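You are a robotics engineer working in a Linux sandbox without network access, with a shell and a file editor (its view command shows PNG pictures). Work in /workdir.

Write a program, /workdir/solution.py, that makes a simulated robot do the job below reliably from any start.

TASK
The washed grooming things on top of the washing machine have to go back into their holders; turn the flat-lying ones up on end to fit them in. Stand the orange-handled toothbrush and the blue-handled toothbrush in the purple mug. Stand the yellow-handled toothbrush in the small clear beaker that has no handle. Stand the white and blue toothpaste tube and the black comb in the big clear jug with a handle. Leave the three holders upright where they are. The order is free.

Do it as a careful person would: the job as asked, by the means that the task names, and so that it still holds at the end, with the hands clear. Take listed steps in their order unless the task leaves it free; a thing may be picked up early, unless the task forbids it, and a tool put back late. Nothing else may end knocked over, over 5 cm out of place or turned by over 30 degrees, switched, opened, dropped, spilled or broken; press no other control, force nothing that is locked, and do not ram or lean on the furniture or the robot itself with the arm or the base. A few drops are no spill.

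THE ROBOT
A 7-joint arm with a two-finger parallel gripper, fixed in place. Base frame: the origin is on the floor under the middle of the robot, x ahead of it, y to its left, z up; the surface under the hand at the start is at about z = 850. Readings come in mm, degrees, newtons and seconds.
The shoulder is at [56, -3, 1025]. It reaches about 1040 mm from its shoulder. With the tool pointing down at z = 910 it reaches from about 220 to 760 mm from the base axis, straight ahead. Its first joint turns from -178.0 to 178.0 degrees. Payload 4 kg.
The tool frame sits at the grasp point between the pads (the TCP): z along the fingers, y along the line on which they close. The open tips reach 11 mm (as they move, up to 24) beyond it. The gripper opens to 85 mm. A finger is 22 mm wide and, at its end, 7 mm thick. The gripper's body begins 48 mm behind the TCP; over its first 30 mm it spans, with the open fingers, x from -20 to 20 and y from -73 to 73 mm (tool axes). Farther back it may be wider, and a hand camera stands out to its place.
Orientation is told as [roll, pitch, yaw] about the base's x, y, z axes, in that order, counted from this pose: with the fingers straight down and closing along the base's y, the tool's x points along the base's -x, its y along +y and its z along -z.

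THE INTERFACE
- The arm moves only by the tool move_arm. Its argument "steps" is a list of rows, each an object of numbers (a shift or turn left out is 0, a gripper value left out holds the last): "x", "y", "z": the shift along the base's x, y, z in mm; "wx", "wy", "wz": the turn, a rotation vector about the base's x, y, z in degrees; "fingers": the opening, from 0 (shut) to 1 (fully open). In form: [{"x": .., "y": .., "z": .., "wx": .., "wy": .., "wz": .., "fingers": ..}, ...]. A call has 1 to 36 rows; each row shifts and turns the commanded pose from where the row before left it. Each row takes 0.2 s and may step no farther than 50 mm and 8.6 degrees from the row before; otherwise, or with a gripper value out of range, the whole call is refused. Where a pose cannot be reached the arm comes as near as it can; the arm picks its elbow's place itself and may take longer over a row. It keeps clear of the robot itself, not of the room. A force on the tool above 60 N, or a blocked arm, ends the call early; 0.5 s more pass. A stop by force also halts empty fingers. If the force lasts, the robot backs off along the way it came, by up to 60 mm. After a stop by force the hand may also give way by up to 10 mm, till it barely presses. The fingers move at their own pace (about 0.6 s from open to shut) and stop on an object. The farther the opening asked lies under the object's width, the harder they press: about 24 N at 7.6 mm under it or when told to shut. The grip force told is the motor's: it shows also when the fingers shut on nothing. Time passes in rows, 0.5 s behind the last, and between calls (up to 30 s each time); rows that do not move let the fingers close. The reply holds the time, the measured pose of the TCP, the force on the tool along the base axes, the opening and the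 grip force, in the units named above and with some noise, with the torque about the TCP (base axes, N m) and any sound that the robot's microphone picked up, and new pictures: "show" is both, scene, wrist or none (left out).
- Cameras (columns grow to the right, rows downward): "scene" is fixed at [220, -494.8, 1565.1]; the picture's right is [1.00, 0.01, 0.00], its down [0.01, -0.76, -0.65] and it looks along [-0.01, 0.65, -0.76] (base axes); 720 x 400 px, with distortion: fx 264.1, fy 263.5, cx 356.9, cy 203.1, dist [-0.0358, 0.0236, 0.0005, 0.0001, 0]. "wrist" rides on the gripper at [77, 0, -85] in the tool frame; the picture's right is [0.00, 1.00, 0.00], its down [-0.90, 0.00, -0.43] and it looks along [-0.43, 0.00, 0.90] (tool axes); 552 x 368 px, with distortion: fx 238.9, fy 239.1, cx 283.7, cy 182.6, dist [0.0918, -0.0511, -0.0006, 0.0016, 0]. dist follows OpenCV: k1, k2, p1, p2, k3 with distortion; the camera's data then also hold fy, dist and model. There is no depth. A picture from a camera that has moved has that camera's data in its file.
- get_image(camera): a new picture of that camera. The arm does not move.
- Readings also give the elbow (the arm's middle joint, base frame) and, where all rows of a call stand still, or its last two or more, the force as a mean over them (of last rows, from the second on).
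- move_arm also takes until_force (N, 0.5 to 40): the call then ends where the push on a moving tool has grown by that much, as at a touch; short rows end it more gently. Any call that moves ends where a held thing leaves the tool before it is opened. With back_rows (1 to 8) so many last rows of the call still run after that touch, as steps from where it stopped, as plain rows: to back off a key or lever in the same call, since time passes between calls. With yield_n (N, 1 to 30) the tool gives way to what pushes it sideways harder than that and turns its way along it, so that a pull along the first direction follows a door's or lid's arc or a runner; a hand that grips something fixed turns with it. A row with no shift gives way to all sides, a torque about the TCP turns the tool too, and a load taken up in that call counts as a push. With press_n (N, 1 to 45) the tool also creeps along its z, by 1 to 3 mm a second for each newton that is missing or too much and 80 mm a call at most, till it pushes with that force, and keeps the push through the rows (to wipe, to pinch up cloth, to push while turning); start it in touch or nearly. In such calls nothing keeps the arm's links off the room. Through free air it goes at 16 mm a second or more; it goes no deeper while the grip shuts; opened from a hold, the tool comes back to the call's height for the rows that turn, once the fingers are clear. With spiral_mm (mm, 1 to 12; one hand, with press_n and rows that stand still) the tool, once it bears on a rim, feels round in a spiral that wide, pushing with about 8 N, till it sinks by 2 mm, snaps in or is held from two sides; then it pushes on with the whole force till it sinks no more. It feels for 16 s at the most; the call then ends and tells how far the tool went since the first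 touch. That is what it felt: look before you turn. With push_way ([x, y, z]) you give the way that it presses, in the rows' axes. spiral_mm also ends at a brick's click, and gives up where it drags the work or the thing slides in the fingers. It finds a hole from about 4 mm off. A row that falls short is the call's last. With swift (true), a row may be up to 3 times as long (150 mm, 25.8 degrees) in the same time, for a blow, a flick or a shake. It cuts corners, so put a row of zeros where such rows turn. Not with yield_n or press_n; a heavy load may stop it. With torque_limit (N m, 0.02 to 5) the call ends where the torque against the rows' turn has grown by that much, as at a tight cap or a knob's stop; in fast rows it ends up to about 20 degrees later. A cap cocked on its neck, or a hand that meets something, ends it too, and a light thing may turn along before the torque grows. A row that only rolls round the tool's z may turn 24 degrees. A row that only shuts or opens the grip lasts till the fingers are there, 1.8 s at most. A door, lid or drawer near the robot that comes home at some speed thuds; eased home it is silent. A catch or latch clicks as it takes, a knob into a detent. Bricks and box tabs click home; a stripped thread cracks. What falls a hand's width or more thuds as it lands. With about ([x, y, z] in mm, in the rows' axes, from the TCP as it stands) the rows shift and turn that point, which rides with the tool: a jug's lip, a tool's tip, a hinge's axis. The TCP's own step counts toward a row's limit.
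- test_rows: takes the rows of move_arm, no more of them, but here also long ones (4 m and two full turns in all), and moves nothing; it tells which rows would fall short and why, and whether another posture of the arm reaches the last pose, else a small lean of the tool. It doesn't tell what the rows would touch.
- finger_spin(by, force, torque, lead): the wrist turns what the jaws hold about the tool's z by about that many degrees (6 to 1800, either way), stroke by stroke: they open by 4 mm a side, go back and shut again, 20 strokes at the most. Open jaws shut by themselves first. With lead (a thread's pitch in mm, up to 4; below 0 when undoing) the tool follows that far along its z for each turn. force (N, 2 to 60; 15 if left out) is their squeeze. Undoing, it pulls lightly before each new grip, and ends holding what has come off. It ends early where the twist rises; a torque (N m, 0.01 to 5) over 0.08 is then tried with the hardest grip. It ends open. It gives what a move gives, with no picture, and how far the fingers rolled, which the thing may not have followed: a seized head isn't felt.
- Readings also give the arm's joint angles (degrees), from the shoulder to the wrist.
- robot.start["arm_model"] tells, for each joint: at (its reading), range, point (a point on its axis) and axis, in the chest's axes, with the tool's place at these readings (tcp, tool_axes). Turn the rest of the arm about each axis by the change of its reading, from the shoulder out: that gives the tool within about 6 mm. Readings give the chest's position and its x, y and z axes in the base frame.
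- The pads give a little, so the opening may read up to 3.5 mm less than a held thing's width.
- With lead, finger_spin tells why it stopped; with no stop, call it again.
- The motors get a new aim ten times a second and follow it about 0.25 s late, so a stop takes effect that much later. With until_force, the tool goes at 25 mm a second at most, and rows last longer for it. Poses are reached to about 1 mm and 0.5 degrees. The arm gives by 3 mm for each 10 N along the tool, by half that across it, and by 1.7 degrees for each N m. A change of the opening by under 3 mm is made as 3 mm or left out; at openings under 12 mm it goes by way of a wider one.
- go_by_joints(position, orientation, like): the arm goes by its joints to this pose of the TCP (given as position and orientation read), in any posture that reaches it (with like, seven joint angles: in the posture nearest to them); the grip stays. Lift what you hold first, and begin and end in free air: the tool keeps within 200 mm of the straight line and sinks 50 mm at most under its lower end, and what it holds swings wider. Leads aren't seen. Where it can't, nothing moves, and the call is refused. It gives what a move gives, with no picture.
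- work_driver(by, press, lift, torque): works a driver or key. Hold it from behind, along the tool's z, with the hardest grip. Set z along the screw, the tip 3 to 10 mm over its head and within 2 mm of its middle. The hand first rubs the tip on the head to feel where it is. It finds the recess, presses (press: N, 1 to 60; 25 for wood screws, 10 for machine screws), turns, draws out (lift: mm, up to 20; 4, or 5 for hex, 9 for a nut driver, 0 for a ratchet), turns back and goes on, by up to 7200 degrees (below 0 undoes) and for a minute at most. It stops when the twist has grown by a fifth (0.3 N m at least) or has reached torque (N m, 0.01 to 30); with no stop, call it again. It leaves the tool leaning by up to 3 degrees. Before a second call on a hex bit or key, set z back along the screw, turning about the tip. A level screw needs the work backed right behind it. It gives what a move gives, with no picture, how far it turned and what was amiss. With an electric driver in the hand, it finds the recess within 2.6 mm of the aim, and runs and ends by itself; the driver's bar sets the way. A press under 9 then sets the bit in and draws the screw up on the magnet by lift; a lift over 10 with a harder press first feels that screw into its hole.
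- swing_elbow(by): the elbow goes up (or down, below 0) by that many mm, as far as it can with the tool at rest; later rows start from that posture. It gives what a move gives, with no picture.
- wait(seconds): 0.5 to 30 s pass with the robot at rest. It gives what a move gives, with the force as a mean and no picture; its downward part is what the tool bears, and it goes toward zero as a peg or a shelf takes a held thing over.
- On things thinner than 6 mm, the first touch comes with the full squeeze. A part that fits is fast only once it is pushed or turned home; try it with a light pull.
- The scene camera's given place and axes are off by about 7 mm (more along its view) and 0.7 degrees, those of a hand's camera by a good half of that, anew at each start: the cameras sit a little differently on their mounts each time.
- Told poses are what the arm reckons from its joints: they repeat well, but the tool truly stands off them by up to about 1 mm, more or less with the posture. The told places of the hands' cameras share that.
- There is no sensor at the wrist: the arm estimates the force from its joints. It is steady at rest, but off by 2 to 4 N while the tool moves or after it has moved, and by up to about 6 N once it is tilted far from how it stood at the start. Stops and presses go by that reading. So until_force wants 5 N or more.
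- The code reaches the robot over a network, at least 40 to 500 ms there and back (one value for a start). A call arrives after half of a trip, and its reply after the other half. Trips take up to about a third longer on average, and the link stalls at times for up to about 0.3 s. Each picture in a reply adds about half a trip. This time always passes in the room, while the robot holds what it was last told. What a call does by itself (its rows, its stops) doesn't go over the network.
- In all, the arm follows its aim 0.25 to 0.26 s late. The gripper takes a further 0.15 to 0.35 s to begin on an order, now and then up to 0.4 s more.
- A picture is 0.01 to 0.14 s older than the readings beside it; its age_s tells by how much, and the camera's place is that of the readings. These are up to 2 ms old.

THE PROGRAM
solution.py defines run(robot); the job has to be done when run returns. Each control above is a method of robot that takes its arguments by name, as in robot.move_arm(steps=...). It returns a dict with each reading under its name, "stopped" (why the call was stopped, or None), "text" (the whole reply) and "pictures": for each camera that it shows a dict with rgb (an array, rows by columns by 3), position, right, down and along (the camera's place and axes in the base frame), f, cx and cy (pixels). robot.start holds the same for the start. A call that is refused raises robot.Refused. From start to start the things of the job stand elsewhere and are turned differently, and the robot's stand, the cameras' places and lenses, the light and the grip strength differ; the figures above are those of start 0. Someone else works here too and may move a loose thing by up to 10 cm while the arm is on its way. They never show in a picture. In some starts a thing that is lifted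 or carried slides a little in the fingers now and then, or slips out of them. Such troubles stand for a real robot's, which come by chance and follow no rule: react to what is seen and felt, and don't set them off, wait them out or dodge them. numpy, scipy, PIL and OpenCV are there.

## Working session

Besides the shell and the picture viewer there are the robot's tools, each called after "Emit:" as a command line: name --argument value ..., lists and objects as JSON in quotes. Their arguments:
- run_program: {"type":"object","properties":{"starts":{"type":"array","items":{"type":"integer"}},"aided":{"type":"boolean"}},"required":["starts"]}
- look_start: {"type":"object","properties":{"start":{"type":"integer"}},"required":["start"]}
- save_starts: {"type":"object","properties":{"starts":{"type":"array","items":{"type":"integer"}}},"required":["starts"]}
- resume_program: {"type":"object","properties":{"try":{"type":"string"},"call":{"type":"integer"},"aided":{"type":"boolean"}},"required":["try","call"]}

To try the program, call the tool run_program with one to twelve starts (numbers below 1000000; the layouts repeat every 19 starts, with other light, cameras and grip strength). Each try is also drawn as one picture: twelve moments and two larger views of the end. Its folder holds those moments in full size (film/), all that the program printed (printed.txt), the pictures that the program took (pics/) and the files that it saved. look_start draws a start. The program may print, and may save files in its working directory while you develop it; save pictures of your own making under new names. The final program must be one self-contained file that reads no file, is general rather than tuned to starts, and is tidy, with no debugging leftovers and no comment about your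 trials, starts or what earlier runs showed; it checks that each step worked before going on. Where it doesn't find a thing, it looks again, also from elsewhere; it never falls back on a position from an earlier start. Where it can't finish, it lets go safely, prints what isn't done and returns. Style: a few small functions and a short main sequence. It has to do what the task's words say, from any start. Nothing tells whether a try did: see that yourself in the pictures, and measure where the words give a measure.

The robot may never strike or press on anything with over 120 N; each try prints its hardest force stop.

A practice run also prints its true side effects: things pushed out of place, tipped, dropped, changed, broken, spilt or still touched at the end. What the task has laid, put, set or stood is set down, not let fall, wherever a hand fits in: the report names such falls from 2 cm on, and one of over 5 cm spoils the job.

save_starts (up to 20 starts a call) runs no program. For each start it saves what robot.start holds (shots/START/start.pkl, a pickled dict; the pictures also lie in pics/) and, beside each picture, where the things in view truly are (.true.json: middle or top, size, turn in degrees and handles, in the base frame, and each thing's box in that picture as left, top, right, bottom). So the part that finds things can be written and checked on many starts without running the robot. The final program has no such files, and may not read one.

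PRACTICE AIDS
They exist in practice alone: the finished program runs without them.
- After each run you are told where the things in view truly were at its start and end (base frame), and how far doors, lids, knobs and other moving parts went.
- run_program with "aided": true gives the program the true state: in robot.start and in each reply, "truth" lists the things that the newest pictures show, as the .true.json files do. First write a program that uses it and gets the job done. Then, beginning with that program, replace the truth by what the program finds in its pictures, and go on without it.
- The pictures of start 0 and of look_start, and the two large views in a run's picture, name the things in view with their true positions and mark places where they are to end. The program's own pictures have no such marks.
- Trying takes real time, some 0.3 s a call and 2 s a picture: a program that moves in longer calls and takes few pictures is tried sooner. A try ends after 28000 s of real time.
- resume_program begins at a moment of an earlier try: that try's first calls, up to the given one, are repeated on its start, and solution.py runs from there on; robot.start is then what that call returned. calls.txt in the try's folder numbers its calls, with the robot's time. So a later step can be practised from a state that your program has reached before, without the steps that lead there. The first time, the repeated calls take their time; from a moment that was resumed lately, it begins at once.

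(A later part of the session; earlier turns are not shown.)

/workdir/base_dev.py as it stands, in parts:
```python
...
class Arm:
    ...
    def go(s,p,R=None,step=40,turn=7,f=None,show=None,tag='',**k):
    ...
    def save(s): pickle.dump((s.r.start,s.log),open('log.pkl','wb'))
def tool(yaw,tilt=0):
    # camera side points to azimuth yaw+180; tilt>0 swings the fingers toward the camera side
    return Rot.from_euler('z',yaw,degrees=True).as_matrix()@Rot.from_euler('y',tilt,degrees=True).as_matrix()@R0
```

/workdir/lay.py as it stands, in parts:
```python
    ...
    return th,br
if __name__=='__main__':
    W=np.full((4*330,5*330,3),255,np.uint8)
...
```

View /workdir/runs/002_start0/film.png

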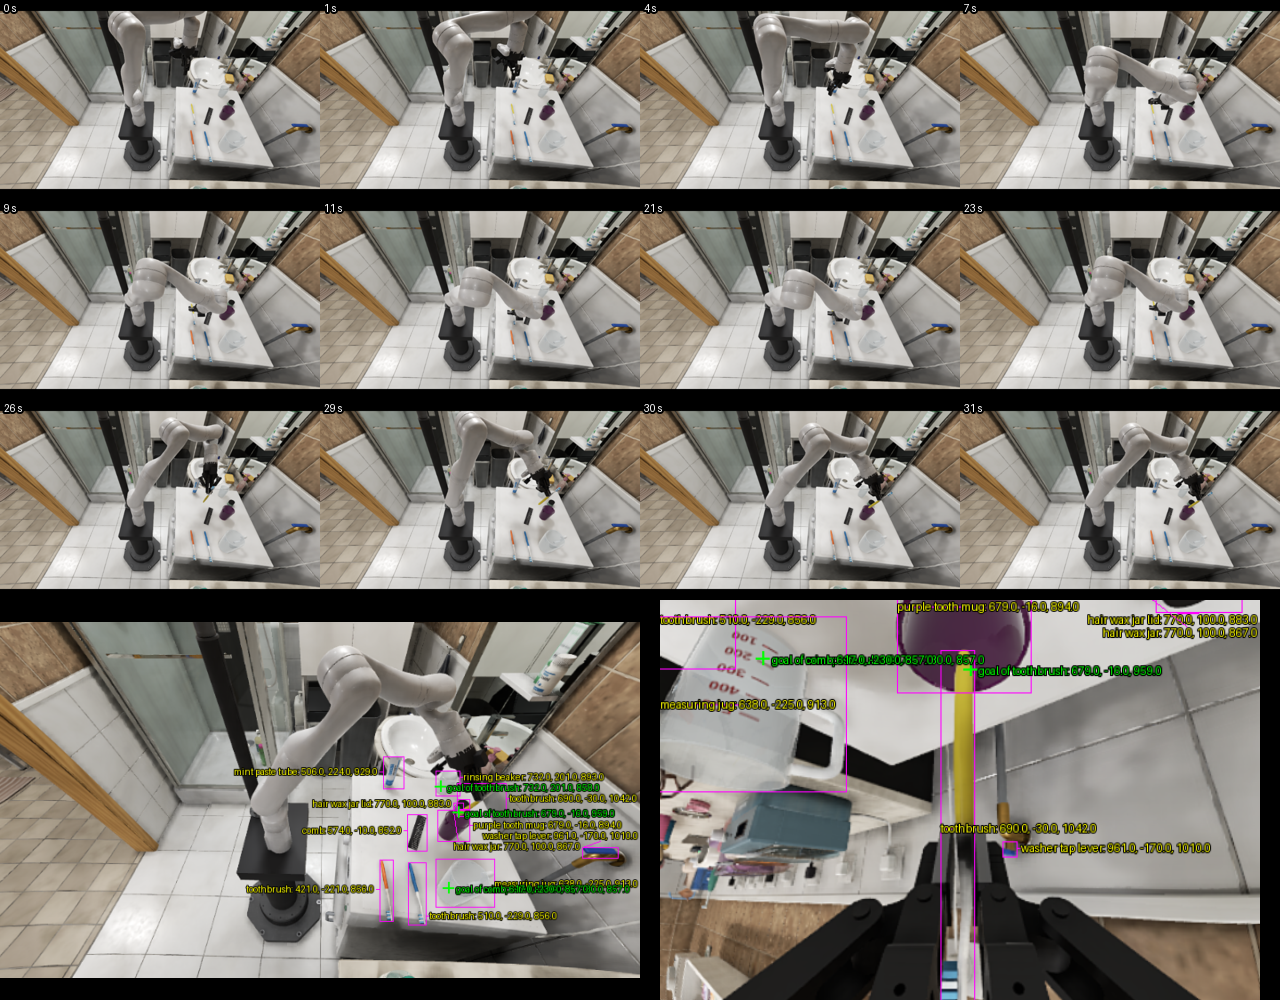

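```bash
cd /workdir; cat > mont.py <<'E'
import sys,cv2,numpy as np
def mont(files,out,w=3,scale=1):
    ims=[]
    for f in files:
        im=cv2.imread(f) if isinstance(f,str) else f
        im=cv2.resize(im,None,fx=scale,fy=scale,interpolation=cv2.INTER_CUBIC if scale>=1 else cv2.INTER_AREA)
        if isinstance(f,str): cv2.putText(im,f.split('/')[-1][:-4],(5,15),0,0.5,(0,0,255),1)
        ims.append(im)
    H=max(i.shape[0] for i in ims);W=max(i.shape[1] for i in ims)
    ims=[cv2.copyMakeBorder(i,0,H-i.shape[0],0,W-i.shape[1],cv2.BORDER_CONSTANT) for i in ims]
    while len(ims)%w: ims.append(np.zeros_like(ims[0]))
    cv2.imwrite(out,np.vstack([np.hstack(ims[j:j+w]) for j in range(0,len(ims),w)]))
if __name__=='__main__':
    mont(sys.argv[4:],sys.argv[1],int(sys.argv[2]),float(sys.argv[3]))
E
python3 mont.py v/m.png 3 1 runs/002_start0/pics/0{02,03,06,07,15,16,17,18,19}_wrist.png
```

```text
(no output)
```

View /workdir/v/m.png

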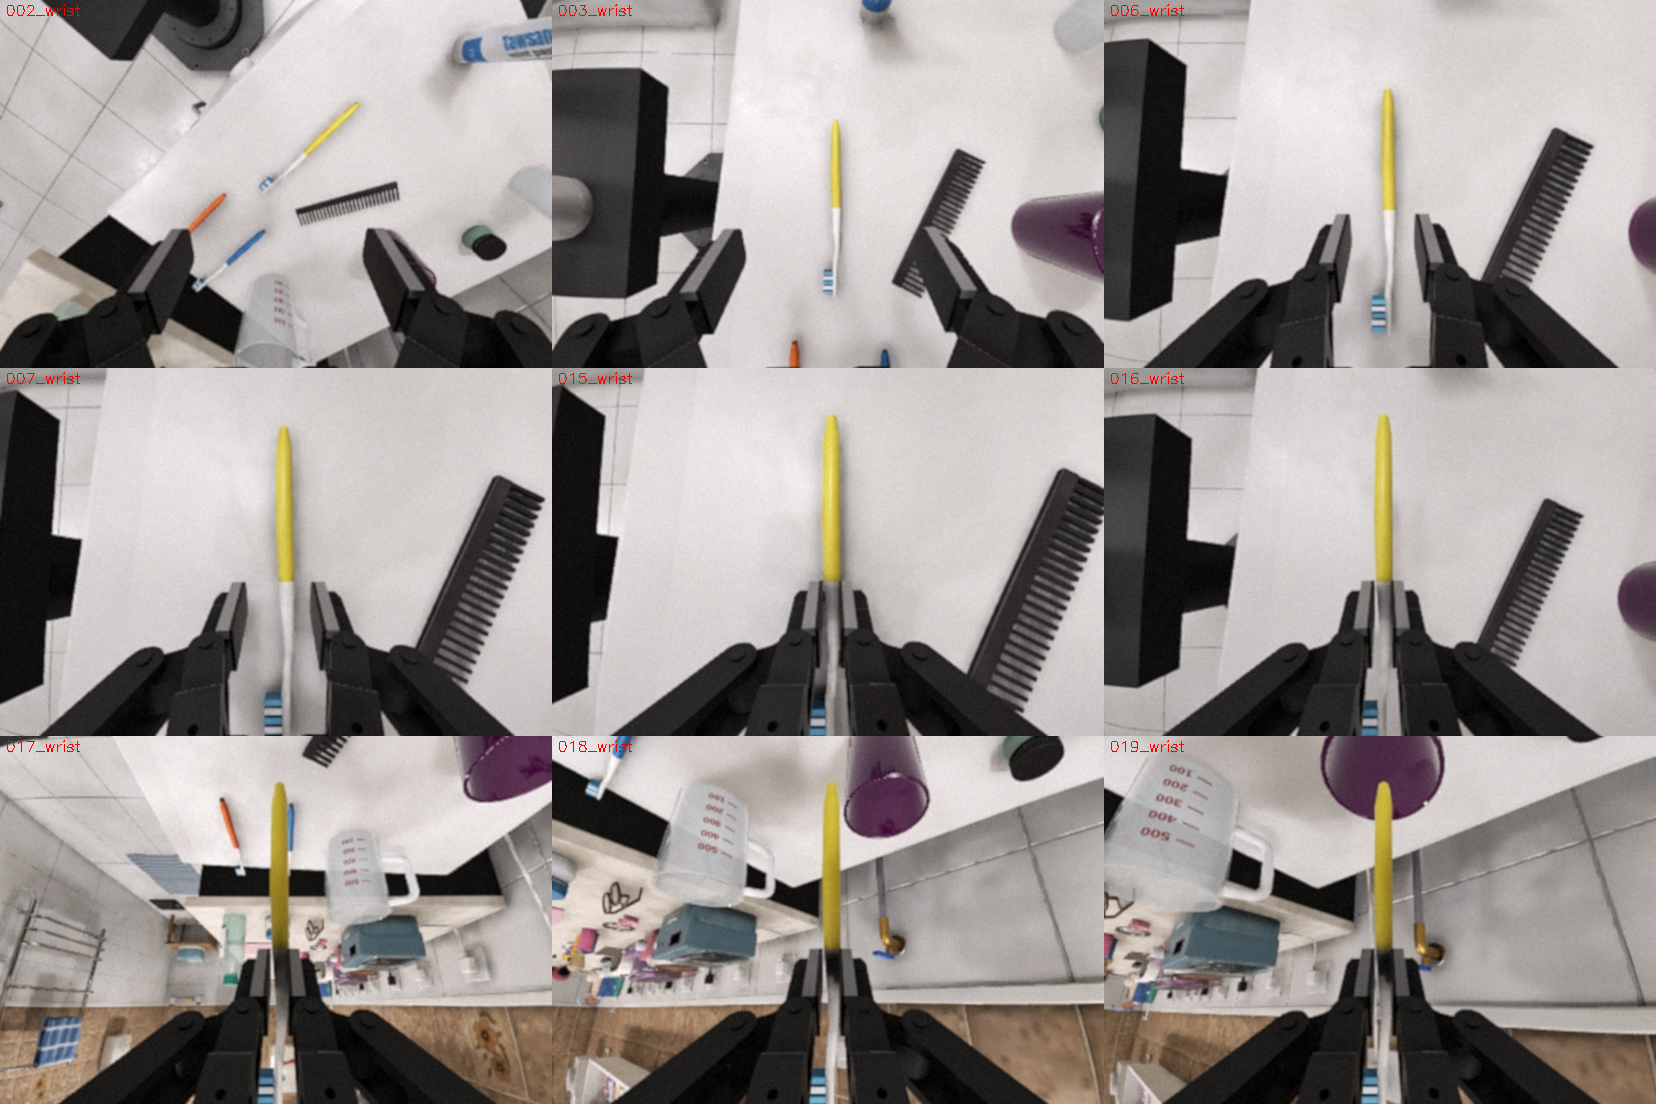

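```bash
cd /workdir; cat base_dev.py > solution.py; cat >> solution.py <<'E'
def pol(r,a): return np.array([r*np.cos(np.radians(a)),r*np.sin(np.radians(a))])
def look_pose(target,h,tilt,z):
    az=np.degrees(np.arctan2(target[1],target[0]))
    R=tool(az+h,-tilt)
    ray=R@np.array([-np.sin(np.radians(13)),0,np.cos(np.radians(13))])
    off=R@np.array([77,0,-85.])
    cam=np.array(target)-ray*(target[2]-(z+off[2]))/ray[2]
    return cam-off,R
def run(robot):
    a=Arm(robot)
    T={t['name']:t for t in robot.start['truth']}
    az=8 if robot.start['truth'][0]['centre'][1]<-100 else 42
    p=[*pol(430,az),1200]
    a.go([*a.p[:2],1200])
    a.now=robot.go_by_joints(position=[float(v) for v in p],orientation=[0,0,az-40],like=[az,10,0,70,0,100,140])
    print(a.now['text'])
    for da,r,h in ((0,430,-40),(25,500,-30),(0,560,-20),(-28,500,-15)):
        a.go([*pol(r,az+da),1190],tool(az+da+h,-12),show='wrist',tag='survey')
        T.update({t['name']:t for t in a.now['truth']})
    for n,z in (('measuring jug',930),('purple tooth mug',900),('mint paste tube',940),('rinsing beaker',900)):
        c=np.array(T[n]['centre'],float); c[2]=z
        far=np.hypot(*c[:2])
        for h,tilt in ((-15,np.interp(far,[550,850],[0,25])),(-50,np.interp(far,[500,850],[15,42]))):
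            a.go(*look_pose(c,h,tilt,1100),show='wrist',tag=n)
    a.save()
E
```

```text
(no output)
```

Emit:
run_program --starts '[0,1,2,3,4,5,6,7,8,9]' --aided true

```text
start 0: the program ran to its end; ended at 36 s after 14 calls; force stops 0; side effects: none; picture: runs/003_start0/film.png
truly, at the start (base frame, mm): toothbrush middle [421.0, -221.0, 856.0], turned 22.0 degrees; purple tooth mug middle [679.0, -16.0, 894.0], turned -98.0 degrees; toothbrush middle [510.0, -229.0, 856.0], turned 22.0 degrees; mint paste tube middle [506.0, 224.0, 929.0], turned -176.0 degrees; measuring jug middle [638.0, -225.0, 913.0], turned -167.0 degrees; comb middle [574.0, -10.0, 852.0], turned 63.0 degrees; toothbrush middle [461.0, 6.0, 856.0], turned 22.0 degrees; rinsing beaker middle [732.0, 201.0, 893.0], turned 142.0 degrees; washing machine programme dial middle [324.0, 10.0, 760.0], turned to 0.0 degrees (shut 0.0, open 300.0); washing machine soap drawer middle [427.0, 195.0, 747.0], slid to 0.0 (shut 0.0, open 160.0)
truly, at the end (base frame, mm): toothbrush middle [421.0, -221.0, 856.0], turned 22.0 degrees; purple tooth mug middle [679.0, -16.0, 894.0], turned -98.0 degrees; toothbrush middle [510.0, -229.0, 856.0], turned 22.0 degrees; mint paste tube middle [506.0, 224.0, 929.0], turned -176.0 degrees; measuring jug middle [638.0, -225.0, 913.0], turned -167.0 degrees; comb middle [574.0, -10.0, 852.0], turned 63.0 degrees; toothbrush middle [461.0, 6.0, 856.0], turned 22.0 degrees; rinsing beaker middle [732.0, 201.0, 893.0], turned 142.0 degrees; hair wax jar lid middle [770.0, 100.0, 883.0], turned -90.0 degrees; hair wax jar middle [770.0, 100.0, 867.0], turned -90.0 degrees; hand soap bottle pump middle [957.0, 336.0, 963.0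], slid to -0.0 (shut 0.0, open 13.0); vitamin jar middle [962.0, 324.0, 1259.0], turned -95.0 degrees; vitamin jar lid middle [962.0, 324.0, 1306.0], turned -95.0 degrees; washing machine soap drawer middle [427.0, 195.0, 747.0], slid to 0.0 (shut 0.0, open 160.0); hand soap bottle middle [962.0, 332.0, 868.0], turned -130.0 degrees; sponge middle [905.0, 450.0, 833.0]
truly, parts that move: washing machine programme dial turns from 0 (shut) to 300 (open) degrees: 0 at the start, 0 to 0 on the way, 0 at the end; washing machine soap drawer slides from 0 (shut) to 160 (open) mm: 0 at the start, 0 to 0 on the way, 0 at the end; washer tap lever turns from 0 (shut) to 90 (open) degrees: 90 at the start, 90 to 90 on the way, 90 at the end; ultrasonic cleaner lid turns from 0 (shut) to 100 (open) degrees: -0 at the start, -0 to -0 on the way, -0 at the end; hand soap bottle pump slides from 0 (shut) to 13 (open) mm: -0 at the start, -0 to -0 on the way, -0 at the end
 t 0.9 err [-0.1  0.3 -0.2] 0.0 j [-46.5, 14.8, -87.7, 75.2, 15.3, 103.6, 142.5] F [-0.1, -0.4, -0.1] w 85.2 0.1 None
time_s: 5.6
position: [425.8, 60.0, 1199.7]
orientation: [0.1, 0.3, -31.9]
ft_force: [-0.3, 1.3, 0.2]
ft_torque: [-0.19, -0.02, 0.01]
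width: 85.2
finger_force: 0.1
joint angles: [6.0, 9.0, -3.6, 68.4, 0.3, 102.8, 138.6]
elbow: [126.0, 2.0, 1439.9]
chest position: [-0.3, -0.1, 1024.8]
chest axes: [[1.0, 0.0, 0.0], [0.0, 1.0, 0.0], [0.0, 0.0, 1.0]]
survey t 6.8 err [-0.4 -0.1  0.5] 0.3 j [10.6, 2.0, -6.5, 79.3, 9.5, 90.6, 131.7] F [-0.2, -1.1, 0.3] w 85.2 0.1 None
survey t 9.0 err [ 0.5 -0.1 -0.4] 0.1 j [27.4, 13.6, -20.9, 66.7, 13.3, 91.8, 137.1] F [-1.1, -0.2, -0.4] w 85.2 0.2 None
survey t 11.9 err [-0.1  0.6  1.2] 0.4 j [6.5, 19.4, -8.8, 57.6, 8.1, 92.7, 154.4] F [0.0, -0.1, 0.5] w 85.2 0.0 None
survey t 15.0 err [ 0.7  0.3 -0.9] 0.3 j [-18.8, 9.6, 2.6, 70.8, 2.4, 87.7, 166.6] F [-1.3, -0.6, -0.1] w 85.2 0.1 None
measuring jug t 17.0 err [ 0.2 -0.3 -1.1] 0.4 j [-18.0, 35.0, 4.0, 48.8, 0.3, 86.2, 166.3] F [-0.9, -0.7, -1.0] w 85.2 0.0 None
measuring jug t 19.9 err [-0.5 -0.8  0. ] 0.3 j [8.1, 26.1, 17.0, 70.2, 18.9, 71.7, 113.2] F [0.6, 0.2, -2.4] w 85.2 0.0 None
purple tooth mug t 22.5 err [-0.2 -0.8  0.4] 0.4 j [-1.0, 32.5, -3.2, 53.0, 4.8, 84.5, 162.0] F [-0.4, -0.8, 0.3] w 85.2 0.1 None
purple tooth mug t 24.8 err [-0.1  0.5  0.4] 0.6 j [28.4, 25.6, 11.2, 70.9, 23.6, 74.6, 105.4] F [1.0, -0.3, -0.3] w 85.2 0.0 None
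mint paste tube t 27.7 err [-0.6  0.1  0.3] 0.5 j [20.7, 29.5, -10.6, 57.7, 5.5, 93.3, 159.5] F [0.2, -1.3, 1.1] w 85.2 0.1 None
mint paste tube t 29.8 err [-0.1 -0.7 -0.1] 0.3 j [40.0, 16.2, -1.4, 80.6, 18.7, 76.2, 109.0] F [-1.1, -0.1, 0.4] w 85.2 0.1 None
rinsing beaker t 32.7 err [-0.7  0.8  1.6] 0.2 j [17.8, 36.9, -7.3, 46.9, 11.2, 80.4, 156.7] F [0.3, -0.4, 0.2] w 85.2 0.1 None
rinsing beaker t 35.5 err [ 1.4 -1.3 -1.6] 0.4 j [47.1, 35.8, 10.2, 56.9, 28.0, 78.5, 102.9] F [-0.6, -1.2, 0.0] w 85.2 0.1 None

start 1: the program ran to its end; ended at 32 s after 14 calls; force stops 0; side effects: none; picture: runs/003_start1/film.png
truly, at the start (base frame, mm): toothbrush middle [489.0, 106.0, 856.0], turned 68.0 degrees; purple tooth mug middle [580.0, 502.0, 894.0], turned -138.0 degrees; toothbrush middle [558.0, 164.0, 856.0], turned 68.0 degrees; mint paste tube middle [477.0, 692.0, 929.0], turned 123.0 degrees; measuring jug middle [692.0, 275.0, 913.0], turned 27.0 degrees; comb middle [368.0, 476.0, 852.0], turned 54.0 degrees; toothbrush middle [356.0, 295.0, 856.0], turned 68.0 degrees; rinsing beaker middle [265.0, 494.0, 893.0], turned -139.0 degrees; mouthwash bottle cap middle [636.0, -99.0, 1051.0], turned -45.0 degrees
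truly, at the end (base frame, mm): toothbrush middle [489.0, 106.0, 856.0], turned 68.0 degrees; purple tooth mug middle [580.0, 502.0, 894.0], turned -138.0 degrees; toothbrush middle [558.0, 164.0, 856.0], turned 68.0 degrees; mint paste tube middle [477.0, 692.0, 929.0], turned 123.0 degrees; measuring jug middle [692.0, 275.0, 913.0], turned 27.0 degrees; comb middle [368.0, 476.0, 852.0], turned 54.0 degrees; toothbrush middle [356.0, 295.0, 856.0], turned 68.0 degrees; rinsing beaker middle [265.0, 494.0, 893.0], turned -139.0 degrees; hair wax jar lid middle [509.0, 580.0, 883.0], turned -45.0 degrees; hair wax jar middle [509.0, 580.0, 867.0], turned -45.0 degrees; washing machine programme dial middle [257.0, 201.0, 760.0], turned to 0.0 degrees (shut 0.0, open 300.0)
truly, parts that move: washing machine programme dial turns from 0 (shut) to 300 (open) degrees: 0 at the start, 0 to 0 on the way, 0 at the end; washer tap lever turns from 0 (shut) to 90 (open) degrees: 90 at the start, 90 to 90 on the way, 90 at the end; ultrasonic cleaner lid turns from 0 (shut) to 100 (open) degrees: -0 at the start, -0 to -0 on the way, -0 at the end; hand soap bottle pump slides from 0 (shut) to 13 (open) mm: -0 at the start, -0 to -0 on the way, -0 at the end; basin tap lever turns from 0 (shut) to 28 (open) degrees: -0 at the start, -0 to -0 on the way, -0 at the end
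 t 1.3 err [ 0.  -0.4  0.1] 0.0 j [30.0, 2.1, 0.1, 76.1, 0.0, 101.9, 150.2] F [0.0, -0.5, 0.2] w 85.2 0.0 None
time_s: 3.0
position: [319.4, 287.8, 1199.5]
orientation: [0.0, 0.1, 2.0]
ft_force: [0.0, -1.1, -2.4]
ft_torque: [-0.07, -0.07, -0.03]
width: 85.2
finger_force: 0.0
joint angles: [44.5, 11.4, -4.3, 65.5, 0.8, 103.2, 133.4]
elbow: [123.0, 54.0, 1436.9]
chest position: [0.1, -0.2, 1024.8]
chest axes: [[1.0, 0.0001, 0.0], [-0.0001, 1.0, 0.0], [0.0, 0.0, 1.0]]
survey t 4.0 err [0.  0.5 0.3] 0.3 j [49.5, 5.0, -6.9, 76.1, 10.4, 91.8, 127.0] F [0.7, 1.0, -2.3] w 85.2 0.1 None
survey t 5.8 err [0.2 0.1 0.1] 0.5 j [66.0, 18.5, -20.6, 60.1, 15.5, 94.5, 133.9] F [-1.7, -1.4, -2.4] w 85.2 0.0 None
survey t 8.5 err [-1.3 -0.6  1. ] 0.4 j [43.3, 21.6, -11.4, 54.6, 10.3, 93.4, 150.5] F [-1.1, -2.0, -2.8] w 85.2 0.0 None
survey t 11.3 err [ 1.6  0.5 -1. ] 0.3 j [16.9, 9.9, -2.0, 70.4, 4.3, 88.3, 160.2] F [0.4, -2.0, -0.5] w 85.2 0.2 None
measuring jug t 14.1 err [-0.2 -1.4  1.5] 0.2 j [26.0, 39.5, -1.8, 41.6, 6.8, 83.9, 159.6] F [-1.5, 0.3, -3.2] w 85.2 0.0 None
measuring jug t 16.3 err [-0.1 -0.   0.8] 0.4 j [53.2, 36.1, 16.3, 56.0, 22.4, 76.9, 107.9] F [-0.5, -0.6, -0.9] w 85.2 0.0 None
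purple tooth mug t 19.5 err [-0.2  1.  -1.5] 0.4 j [46.7, 40.4, -5.9, 41.2, 11.7, 82.3, 155.3] F [-0.3, -1.3, -3.2] w 85.2 0.0 None
purple tooth mug t 22.1 err [ 0.6 -1.5 -0.7] 0.2 j [74.8, 40.4, 12.4, 49.0, 26.7, 82.0, 103.3] F [-1.5, 0.2, -1.1] w 85.2 0.1 None
mint paste tube t 24.8 err [-0.2  0.6  0.2] 0.2 j [63.6, 59.1, -6.6, 4.5, 15.6, 94.0, 158.7] F [-0.9, -0.9, -2.5] w 85.2 0.1 None
mint paste tube t 26.9 err [-0.7  0.2  1.4] 0.1 j [82.6, 64.0, 10.9, 2.1, 29.9, 99.6, 115.5] F [-1.2, -2.4, -2.2] w 85.2 0.1 None
rinsing beaker t 29.8 err [ 0.2  0.8 -0.8] 0.4 j [61.1, 33.3, -13.6, 51.8, 7.9, 94.9, 155.4] F [-0.9, 0.2, -1.1] w 85.2 0.0 None
rinsing beaker t 31.9 err [ 0.6 -0.2  0. ] 0.5 j [82.2, 20.9, -3.5, 74.0, 20.5, 80.1, 103.2] F [0.2, -0.3, -0.4] w 85.2 0.1 None

start 2: the program ran to its end; ended at 30 s after 14 calls; force stops 0; side effects: none; picture: runs/003_start2/film.png
truly, at the start (base frame, mm): toothbrush middle [454.0, 71.0, 856.0], turned 67.0 degrees; purple tooth mug middle [559.0, 422.0, 894.0], turned -159.0 degrees; toothbrush middle [523.0, 128.0, 856.0], turned 67.0 degrees; mint paste tube middle [325.0, 542.0, 929.0], turned -174.0 degrees; measuring jug middle [696.0, 267.0, 913.0], turned -46.0 degrees; comb middle [565.0, 188.0, 852.0], turned -49.0 degrees; toothbrush middle [321.0, 260.0, 856.0], turned 67.0 degrees; rinsing beaker middle [250.0, 469.0, 893.0], turned 116.0 degrees
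truly, at the end (base frame, mm): toothbrush middle [454.0, 71.0, 856.0], turned 67.0 degrees; purple tooth mug middle [559.0, 422.0, 894.0], turned -159.0 degrees; toothbrush middle [523.0, 128.0, 856.0], turned 67.0 degrees; mint paste tube middle [325.0, 542.0, 929.0], turned -174.0 degrees; measuring jug middle [696.0, 267.0, 913.0], turned -46.0 degrees; comb middle [565.0, 188.0, 852.0], turned -49.0 degrees; toothbrush middle [321.0, 260.0, 856.0], turned 67.0 degrees; rinsing beaker middle [250.0, 469.0, 893.0], turned 116.0 degrees; hair wax jar lid middle [474.0, 544.0, 883.0], turned -45.0 degrees; hair wax jar middle [474.0, 544.0, 867.0], turned -45.0 degrees; washing machine programme dial middle [222.0, 166.0, 760.0], turned to 0.0 degrees (shut 0.0, open 300.0)
truly, parts that move: washer tap lever turns from 0 (shut) to 90 (open) degrees: 90 at the start, 90 to 90 on the way, 90 at the end; ultrasonic cleaner lid turns from 0 (shut) to 100 (open) degrees: -0 at the start, -0 to -0 on the way, -0 at the end; hand soap bottle pump slides from 0 (shut) to 13 (open) mm: -0 at the start, -0 to -0 on the way, -0 at the end; washing machine programme dial turns from 0 (shut) to 300 (open) degrees: 0 at the start, 0 to 0 on the way, 0 at the end
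 t 1.3 err [0.  0.  0.2] 0.0 j [83.6, 7.7, 1.8, 69.8, -0.3, 102.5, 98.1] F [0.0, 0.1, 0.0] w 85.2 0.0 None
time_s: 3.8
position: [320.3, 287.5, 1200.4]
orientation: [-0.1, 0.1, 1.8]
ft_force: [-0.9, 0.3, -0.3]
ft_torque: [-0.04, -0.16, -0.12]
width: 85.2
finger_force: 0.0
joint angles: [46.1, 11.4, -2.1, 65.3, 0.4, 103.5, 133.7]
elbow: [121.1, 56.0, 1436.9]
chest position: [0.1, -0.1, 1024.9]
chest axes: [[1.0, 0.0, 0.0], [0.0, 1.0, 0.0], [0.0, 0.0, 1.0]]
survey t 4.8 err [-0.7  0.2  0.4] 0.5 j [51.3, 4.6, -4.9, 76.5, 10.2, 91.3, 127.0] F [0.3, 0.0, -0.7] w 85.2 0.2 None
survey t 7.4 err [ 1.2 -0.5 -1.1] 0.2 j [66.7, 18.0, -18.7, 60.8, 14.6, 93.7, 135.0] F [-1.3, -0.1, 0.0] w 85.2 0.2 None
survey t 9.3 err [-0.6 -0.3  0.7] 0.4 j [43.1, 22.4, -12.2, 53.6, 11.1, 94.5, 149.8] F [-1.2, 0.7, -0.8] w 85.2 0.0 None
survey t 12.0 err [-1.3  1.4 -0.4] 0.1 j [18.7, 9.7, -0.1, 70.6, 4.0, 88.4, 160.5] F [0.5, 0.0, -0.8] w 85.2 0.1 None
measuring jug t 14.8 err [ 0.2 -0.8  0.3] 0.2 j [25.6, 39.3, -0.6, 42.2, 5.8, 83.2, 160.0] F [0.2, 0.9, -0.8] w 85.2 0.1 None
measuring jug t 17.4 err [ 1.3 -0.2 -0.5] 0.4 j [52.0, 36.3, 15.2, 55.9, 23.5, 76.8, 107.5] F [-1.3, 0.9, -0.2] w 85.2 0.0 None
purple tooth mug t 19.7 err [-0.4  0.5  0. ] 0.1 j [41.6, 36.0, -4.4, 47.4, 7.5, 85.1, 157.3] F [1.5, 0.1, 1.1] w 85.2 0.1 None
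purple tooth mug t 21.7 err [-0.1 -0.1  0.3] 0.2 j [68.4, 32.1, 9.0, 60.6, 25.0, 79.8, 103.1] F [1.0, -0.3, -0.9] w 85.2 0.1 None
mint paste tube t 24.1 err [0.4 0.3 1. ] 0.1 j [61.2, 38.9, -10.5, 41.5, 9.5, 93.8, 156.1] F [-0.8, 1.4, -0.1] w 85.2 0.1 None
mint paste tube t 25.9 err [-0.2 -0.8 -0.6] 0.1 j [81.3, 28.9, 0.8, 63.4, 23.6, 80.0, 105.9] F [0.2, 0.2, -0.8] w 85.2 0.1 None
rinsing beaker t 27.9 err [-0.5  0.8  0.1] 0.3 j [61.6, 29.5, -11.5, 57.9, 5.7, 93.1, 155.8] F [-0.7, 0.8, -0.2] w 85.2 0.0 None
rinsing beaker t 29.7 err [-0.   0.1  0. ] 0.5 j [79.8, 17.9, -5.3, 77.7, 18.5, 79.6, 104.2] F [-0.1, -0.7, -0.8] w 85.2 0.0 None

start 3: the program ran to its end; ended at 29 s after 14 calls; force stops 0; side effects: none; picture: runs/003_start3/film.png
truly, at the start (base frame, mm): toothbrush middle [489.0, 35.0, 856.0], turned 67.0 degrees; purple tooth mug middle [558.0, 347.0, 894.0], turned 98.0 degrees; toothbrush middle [558.0, 93.0, 856.0], turned 67.0 degrees; mint paste tube middle [425.0, 514.0, 929.0], turned -33.0 degrees; measuring jug middle [662.0, 155.0, 913.0], turned 74.0 degrees; comb middle [474.0, 304.0, 852.0], turned -45.0 degrees; toothbrush middle [357.0, 224.0, 856.0], turned 67.0 degrees; rinsing beaker middle [294.0, 461.0, 893.0], turned 16.0 degrees
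truly, at the end (base frame, mm): toothbrush middle [489.0, 35.0, 856.0], turned 67.0 degrees; purple tooth mug middle [558.0, 347.0, 894.0], turned 98.0 degrees; toothbrush middle [558.0, 93.0, 856.0], turned 67.0 degrees; mint paste tube middle [425.0, 514.0, 929.0], turned -33.0 degrees; measuring jug middle [662.0, 155.0, 913.0], turned 74.0 degrees; comb middle [474.0, 304.0, 852.0], turned -45.0 degrees; toothbrush middle [357.0, 224.0, 856.0], turned 67.0 degrees; rinsing beaker middle [294.0, 461.0, 893.0], turned 16.0 degrees; hair wax jar lid middle [509.0, 509.0, 883.0], turned -45.0 degrees; hair wax jar middle [509.0, 509.0, 867.0], turned -45.0 degrees; hand soap bottle pump middle [475.0, 808.0, 963.0], slid to -0.0 (shut 0.0, open 13.0)
truly, parts that move: washer tap lever turns from 0 (shut) to 90 (open) degrees: 90 at the start, 90 to 90 on the way, 90 at the end; ultrasonic cleaner lid turns from 0 (shut) to 100 (open) degrees: -0 at the start, -0 to -0 on the way, -0 at the end; hand soap bottle pump slides from 0 (shut) to 13 (open) mm: -0 at the start, -0 to -0 on the way, -0 at the end
 t 0.8 err [-0.3 -0.1  0.2] 0.0 j [56.7, 4.4, 0.6, 73.6, 0.0, 102.0, 123.9] F [2.8, 0.0, -0.1] w 85.3 0.0 None
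time_s: 2.1
position: [320.1, 287.4, 1200.2]
orientation: [0.0, 0.1, 1.8]
ft_force: [-1.3, -0.2, -1.5]
ft_torque: [-0.12, -0.14, 0.21]
width: 85.3
finger_force: 0.0
joint angles: [45.0, 11.3, -3.6, 65.4, 0.7, 103.4, 133.4]
elbow: [121.9, 54.0, 1437.0]
chest position: [-0.0, -0.1, 1024.7]
chest axes: [[1.0, 0.0, 0.0], [0.0, 1.0, 0.0], [0.0, 0.0, 1.0]]
survey t 3.2 err [-0.7  0.6 -0.6] 0.3 j [50.2, 4.8, -6.2, 76.5, 10.4, 91.4, 126.7] F [0.0, 0.5, -1.7] w 85.3 0.0 None
survey t 5.0 err [-1.3  0.3  0.5] 0.4 j [66.6, 18.4, -19.9, 60.1, 15.4, 94.5, 134.1] F [1.8, -0.7, -1.7] w 85.3 0.0 None
survey t 7.7 err [0.4 0.2 0.1] 0.4 j [43.2, 22.2, -11.1, 53.8, 9.9, 94.0, 150.5] F [-0.2, -1.0, -1.8] w 85.3 0.0 None
survey t 10.5 err [ 0.7  0.6 -0.2] 0.3 j [17.0, 9.8, -2.0, 70.5, 4.4, 88.3, 160.7] F [-1.0, -0.8, -0.9] w 85.3 0.2 None
measuring jug t 12.9 err [ 0.  -1.4  0. ] 0.3 j [16.7, 34.5, 1.0, 49.6, 2.8, 85.4, 162.3] F [1.1, 1.6, -0.6] w 85.3 0.1 None
measuring jug t 15.6 err [ 1.   0.3 -0.9] 0.4 j [43.5, 28.4, 16.1, 66.7, 19.5, 74.9, 109.4] F [0.1, 0.2, 0.7] w 85.3 0.1 None
purple tooth mug t 18.1 err [-0.2  0.1  0.7] 0.3 j [34.7, 33.2, -4.9, 51.5, 5.9, 87.1, 158.7] F [2.2, 0.4, -3.4] w 85.3 0.1 None
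purple tooth mug t 20.1 err [ 0.1 -0.8  0.1] 0.3 j [61.7, 26.3, 8.4, 68.6, 22.6, 77.6, 103.9] F [1.1, 1.6, -0.4] w 85.3 0.0 None
mint paste tube t 22.6 err [-0.   0.1  0.1] 0.4 j [52.9, 40.0, -10.6, 40.0, 11.1, 91.8, 156.0] F [-0.6, -0.8, -1.1] w 85.3 0.1 None
mint paste tube t 24.6 err [-0.2  0.1 -0.4] 0.4 j [75.4, 31.3, 4.6, 60.8, 24.5, 79.0, 105.9] F [1.1, -0.6, 0.3] w 85.3 0.0 None
rinsing beaker t 26.9 err [1.2 0.4 1. ] 0.2 j [56.5, 31.4, -12.5, 54.5, 6.6, 94.6, 156.0] F [0.5, 1.3, 0.6] w 85.3 0.1 None
rinsing beaker t 28.8 err [-0.4 -0.2 -0.6] 0.3 j [77.4, 18.6, -3.4, 77.1, 19.2, 79.1, 104.0] F [1.8, 1.0, -1.0] w 85.3 0.0 None

start 4: the program ran to its end; ended at 30 s after 14 calls; force stops 0; side effects: none; picture: runs/003_start4/film.png
truly, at the start (base frame, mm): toothbrush middle [524.0, 71.0, 856.0], turned 67.0 degrees; purple tooth mug middle [489.0, 616.0, 894.0], turned 173.0 degrees; toothbrush middle [593.0, 128.0, 856.0], turned 67.0 degrees; mint paste tube middle [366.0, 533.0, 929.0], turned 160.0 degrees; measuring jug middle [664.0, 346.0, 913.0], turned -132.0 degrees; comb middle [456.0, 304.0, 852.0], turned 135.0 degrees; toothbrush middle [392.0, 260.0, 856.0], turned 67.0 degrees; rinsing beaker middle [218.0, 405.0, 893.0], turned 114.0 degrees
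truly, at the end (base frame, mm): toothbrush middle [524.0, 71.0, 856.0], turned 67.0 degrees; purple tooth mug middle [489.0, 616.0, 894.0], turned 173.0 degrees; toothbrush middle [593.0, 128.0, 856.0], turned 67.0 degrees; mint paste tube middle [366.0, 533.0, 929.0], turned 160.0 degrees; measuring jug middle [664.0, 346.0, 913.0], turned -132.0 degrees; comb middle [456.0, 304.0, 852.0], turned 135.0 degrees; toothbrush middle [392.0, 260.0, 856.0], turned 67.0 degrees; rinsing beaker middle [218.0, 405.0, 893.0], turned 114.0 degrees; washing machine soap drawer middle [234.0, 369.0, 747.0], slid to 0.0 (shut 0.0, open 160.0); washing machine programme dial middle [292.0, 166.0, 760.0], turned to 0.0 degrees (shut 0.0, open 300.0)
truly, parts that move: washing machine programme dial turns from 0 (shut) to 300 (open) degrees: 0 at the start, 0 to 0 on the way, 0 at the end; washer tap lever turns from 0 (shut) to 90 (open) degrees: 90 at the start, 90 to 90 on the way, 90 at the end; hand soap bottle pump slides from 0 (shut) to 13 (open) mm: -0 at the start, -0 to -0 on the way, -0 at the end; washing machine soap drawer slides from 0 (shut) to 160 (open) mm: 0 at the start, 0 to 0 on the way, 0 at the end
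 t 1.3 err [-0.2 -0.1  0.5] 0.0 j [61.2, 4.7, 1.8, 73.2, -0.1, 102.1, 120.5] F [-0.5, 1.2, 0.9] w 85.3 0.2 None
time_s: 2.8
position: [320.3, 287.6, 1200.1]
orientation: [0.0, 0.1, 1.9]
ft_force: [0.2, 1.3, 0.3]
ft_torque: [-0.11, -0.04, -0.01]
width: 85.3
finger_force: 0.1
joint angles: [44.8, 11.4, -3.9, 65.3, 0.7, 103.3, 133.5]
elbow: [122.9, 55.1, 1437.2]
chest position: [0.0, 0.1, 1024.8]
chest axes: [[1.0, 0.0, 0.0], [0.0, 1.0, 0.0], [0.0, 0.0, 1.0]]
survey t 3.8 err [-0.2  0.6  0. ] 0.3 j [49.8, 4.9, -6.4, 76.2, 10.3, 91.6, 127.0] F [1.6, 0.3, 0.2] w 85.3 0.1 None
survey t 5.8 err [-1.4  0.2  0. ] 0.2 j [66.1, 18.0, -20.3, 60.8, 15.3, 93.8, 134.0] F [0.0, 0.2, 0.2] w 85.3 0.1 None
survey t 8.3 err [-0.1 -0.3  0. ] 0.3 j [43.8, 22.1, -10.8, 53.9, 10.5, 94.1, 150.1] F [-0.2, 0.6, -0.1] w 85.3 0.1 None
survey t 11.1 err [0.1 0.5 0.5] 0.1 j [17.3, 9.9, -1.7, 70.3, 4.4, 88.6, 160.4] F [0.8, 1.3, 0.1] w 85.3 0.0 None
measuring jug t 13.3 err [ 0.5  0.6 -0.8] 0.1 j [32.0, 40.5, -3.5, 40.2, 8.4, 83.9, 158.2] F [0.6, 2.2, 0.2] w 85.3 0.0 None
measuring jug t 15.9 err [ 1.  -0.4  0.3] 0.3 j [58.2, 37.4, 14.1, 53.6, 23.9, 78.2, 107.2] F [1.0, -1.0, -0.1] w 85.3 0.0 None
purple tooth mug t 19.1 err [-0.7 -0.9  0.8] 0.1 j [57.3, 43.1, -9.1, 36.5, 14.9, 83.0, 154.1] F [0.2, -0.2, 1.2] w 85.3 0.1 None
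purple tooth mug t 21.1 err [ 0.5 -0.1 -0.1] 0.2 j [84.6, 45.7, 10.0, 39.1, 28.8, 86.7, 104.0] F [0.6, 0.3, 0.4] w 85.3 0.1 None
mint paste tube t 23.1 err [-0.2  0.2  1.4] 0.4 j [57.7, 38.9, -10.4, 41.5, 9.8, 92.4, 156.5] F [1.4, -0.7, 0.9] w 85.3 0.0 None
mint paste tube t 25.7 err [ 0.2 -0.1 -2.1] 0.5 j [79.6, 30.4, 3.7, 61.7, 23.3, 80.1, 106.2] F [1.7, 0.5, 0.0] w 85.3 0.0 None
rinsing beaker t 27.8 err [ 0.  -0.8  1. ] 0.3 j [60.0, 18.5, -11.5, 74.5, 3.4, 87.2, 155.7] F [0.6, 1.0, -0.2] w 85.3 0.0 None
rinsing beaker t 29.6 err [-0.1  0.2 -0.7] 0.2 j [75.6, 10.0, -10.4, 87.7, 16.5, 78.6, 103.2] F [2.3, 0.7, 0.2] w 85.3 0.0 None

start 5: the program ran to its end; ended at 29 s after 14 calls; force stops 0; side effects: none; picture: runs/003_start5/film.png
truly, at the start (base frame, mm): toothbrush middle [454.0, 71.0, 856.0], turned 68.0 degrees; purple tooth mug middle [363.0, 339.0, 894.0], turned 144.0 degrees; toothbrush middle [523.0, 129.0, 856.0], turned 68.0 degrees; mint paste tube middle [553.0, 521.0, 929.0], turned 60.0 degrees; measuring jug middle [618.0, 349.0, 913.0], turned 148.0 degrees; comb middle [318.0, 495.0, 852.0], turned 121.0 degrees; toothbrush middle [321.0, 260.0, 856.0], turned 68.0 degrees; rinsing beaker middle [218.0, 463.0, 893.0], turned 52.0 degrees; hair wax jar lid middle [474.0, 545.0, 883.0], turned -45.0 degrees; washing machine programme dial middle [222.0, 166.0, 760.0], turned to 0.0 degrees (shut 0.0, open 300.0); hair wax jar middle [474.0, 545.0, 867.0], turned -45.0 degrees
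truly, at the end (base frame, mm): toothbrush middle [454.0, 71.0, 856.0], turned 68.0 degrees; purple tooth mug middle [363.0, 339.0, 894.0], turned 144.0 degrees; toothbrush middle [523.0, 129.0, 856.0], turned 68.0 degrees; mint paste tube middle [553.0, 521.0, 929.0], turned 60.0 degrees; measuring jug middle [618.0, 349.0, 913.0], turned 148.0 degrees; comb middle [318.0, 495.0, 852.0], turned 121.0 degrees; toothbrush middle [321.0, 260.0, 856.0], turned 68.0 degrees; rinsing beaker middle [218.0, 463.0, 893.0], turned 52.0 degrees; washing machine soap drawer middle [164.0, 370.0, 747.0], slid to 0.0 (shut 0.0, open 160.0); hair wax jar lid middle [474.0, 545.0, 883.0], turned -45.0 degrees; hair wax jar middle [474.0, 545.0, 867.0], turned -45.0 degrees; washing machine programme dial middle [222.0, 166.0, 760.0], turned to 0.0 degrees (shut 0.0, open 300.0)
truly, parts that move: washing machine programme dial turns from 0 (shut) to 300 (open) degrees: 0 at the start, 0 to 0 on the way, 0 at the end; washer tap lever turns from 0 (shut) to 90 (open) degrees: 90 at the start, 90 to 90 on the way, 90 at the end; ultrasonic cleaner lid turns from 0 (shut) to 100 (open) degrees: -0 at the start, -0 to -0 on the way, -0 at the end; washing machine soap drawer slides from 0 (shut) to 160 (open) mm: 0 at the start, 0 to 0 on the way, 0 at the end; hand soap bottle pump slides from 0 (shut) to 13 (open) mm: -0 at the start, -0 to -0 on the way, -0 at the end
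 t 1.3 err [-0.1 -0.3  0.1] 0.0 j [38.7, 10.1, 0.1, 67.0, 0.0, 103.0, 141.4] F [0.7, 0.2, -1.6] w 85.3 0.0 None
time_s: 2.4
position: [319.2, 288.1, 1199.9]
orientation: [-0.1, 0.0, 1.8]
ft_force: [0.7, -1.1, 0.4]
ft_torque: [0.25, 0.03, 0.06]
width: 85.3
finger_force: 0.1
joint angles: [45.1, 11.4, -3.7, 65.4, 0.8, 103.3, 133.3]
elbow: [122.0, 54.9, 1437.0]
chest position: [-0.2, -0.1, 1024.8]
chest axes: [[1.0, 0.0, 0.0], [0.0, 1.0, 0.0], [0.0, 0.0, 1.0]]
survey t 3.4 err [ 0.1 -0.6  0.3] 0.2 j [49.8, 5.0, -6.2, 76.0, 10.1, 91.8, 127.3] F [0.0, 0.0, 0.3] w 85.3 0.1 None
survey t 5.3 err [ 0.4  0.7 -0.3] 0.3 j [66.2, 18.4, -20.0, 60.2, 15.2, 94.2, 134.2] F [0.9, 0.0, -0.8] w 85.3 0.0 None
survey t 7.8 err [-0.6  0.2  0. ] 0.4 j [43.9, 21.8, -10.2, 54.4, 9.8, 93.5, 150.8] F [0.0, 0.6, 0.3] w 85.3 0.1 None
survey t 10.6 err [ 0.3 -0.6 -0.6] 0.2 j [17.8, 9.7, -0.8, 70.6, 4.0, 88.4, 160.9] F [-0.7, 0.7, 0.0] w 85.3 0.1 None
measuring jug t 13.3 err [-0.4 -0.6  0.9] 0.6 j [33.1, 37.8, -4.7, 44.2, 8.2, 85.5, 157.9] F [-0.1, 1.1, -1.0] w 85.3 0.0 None
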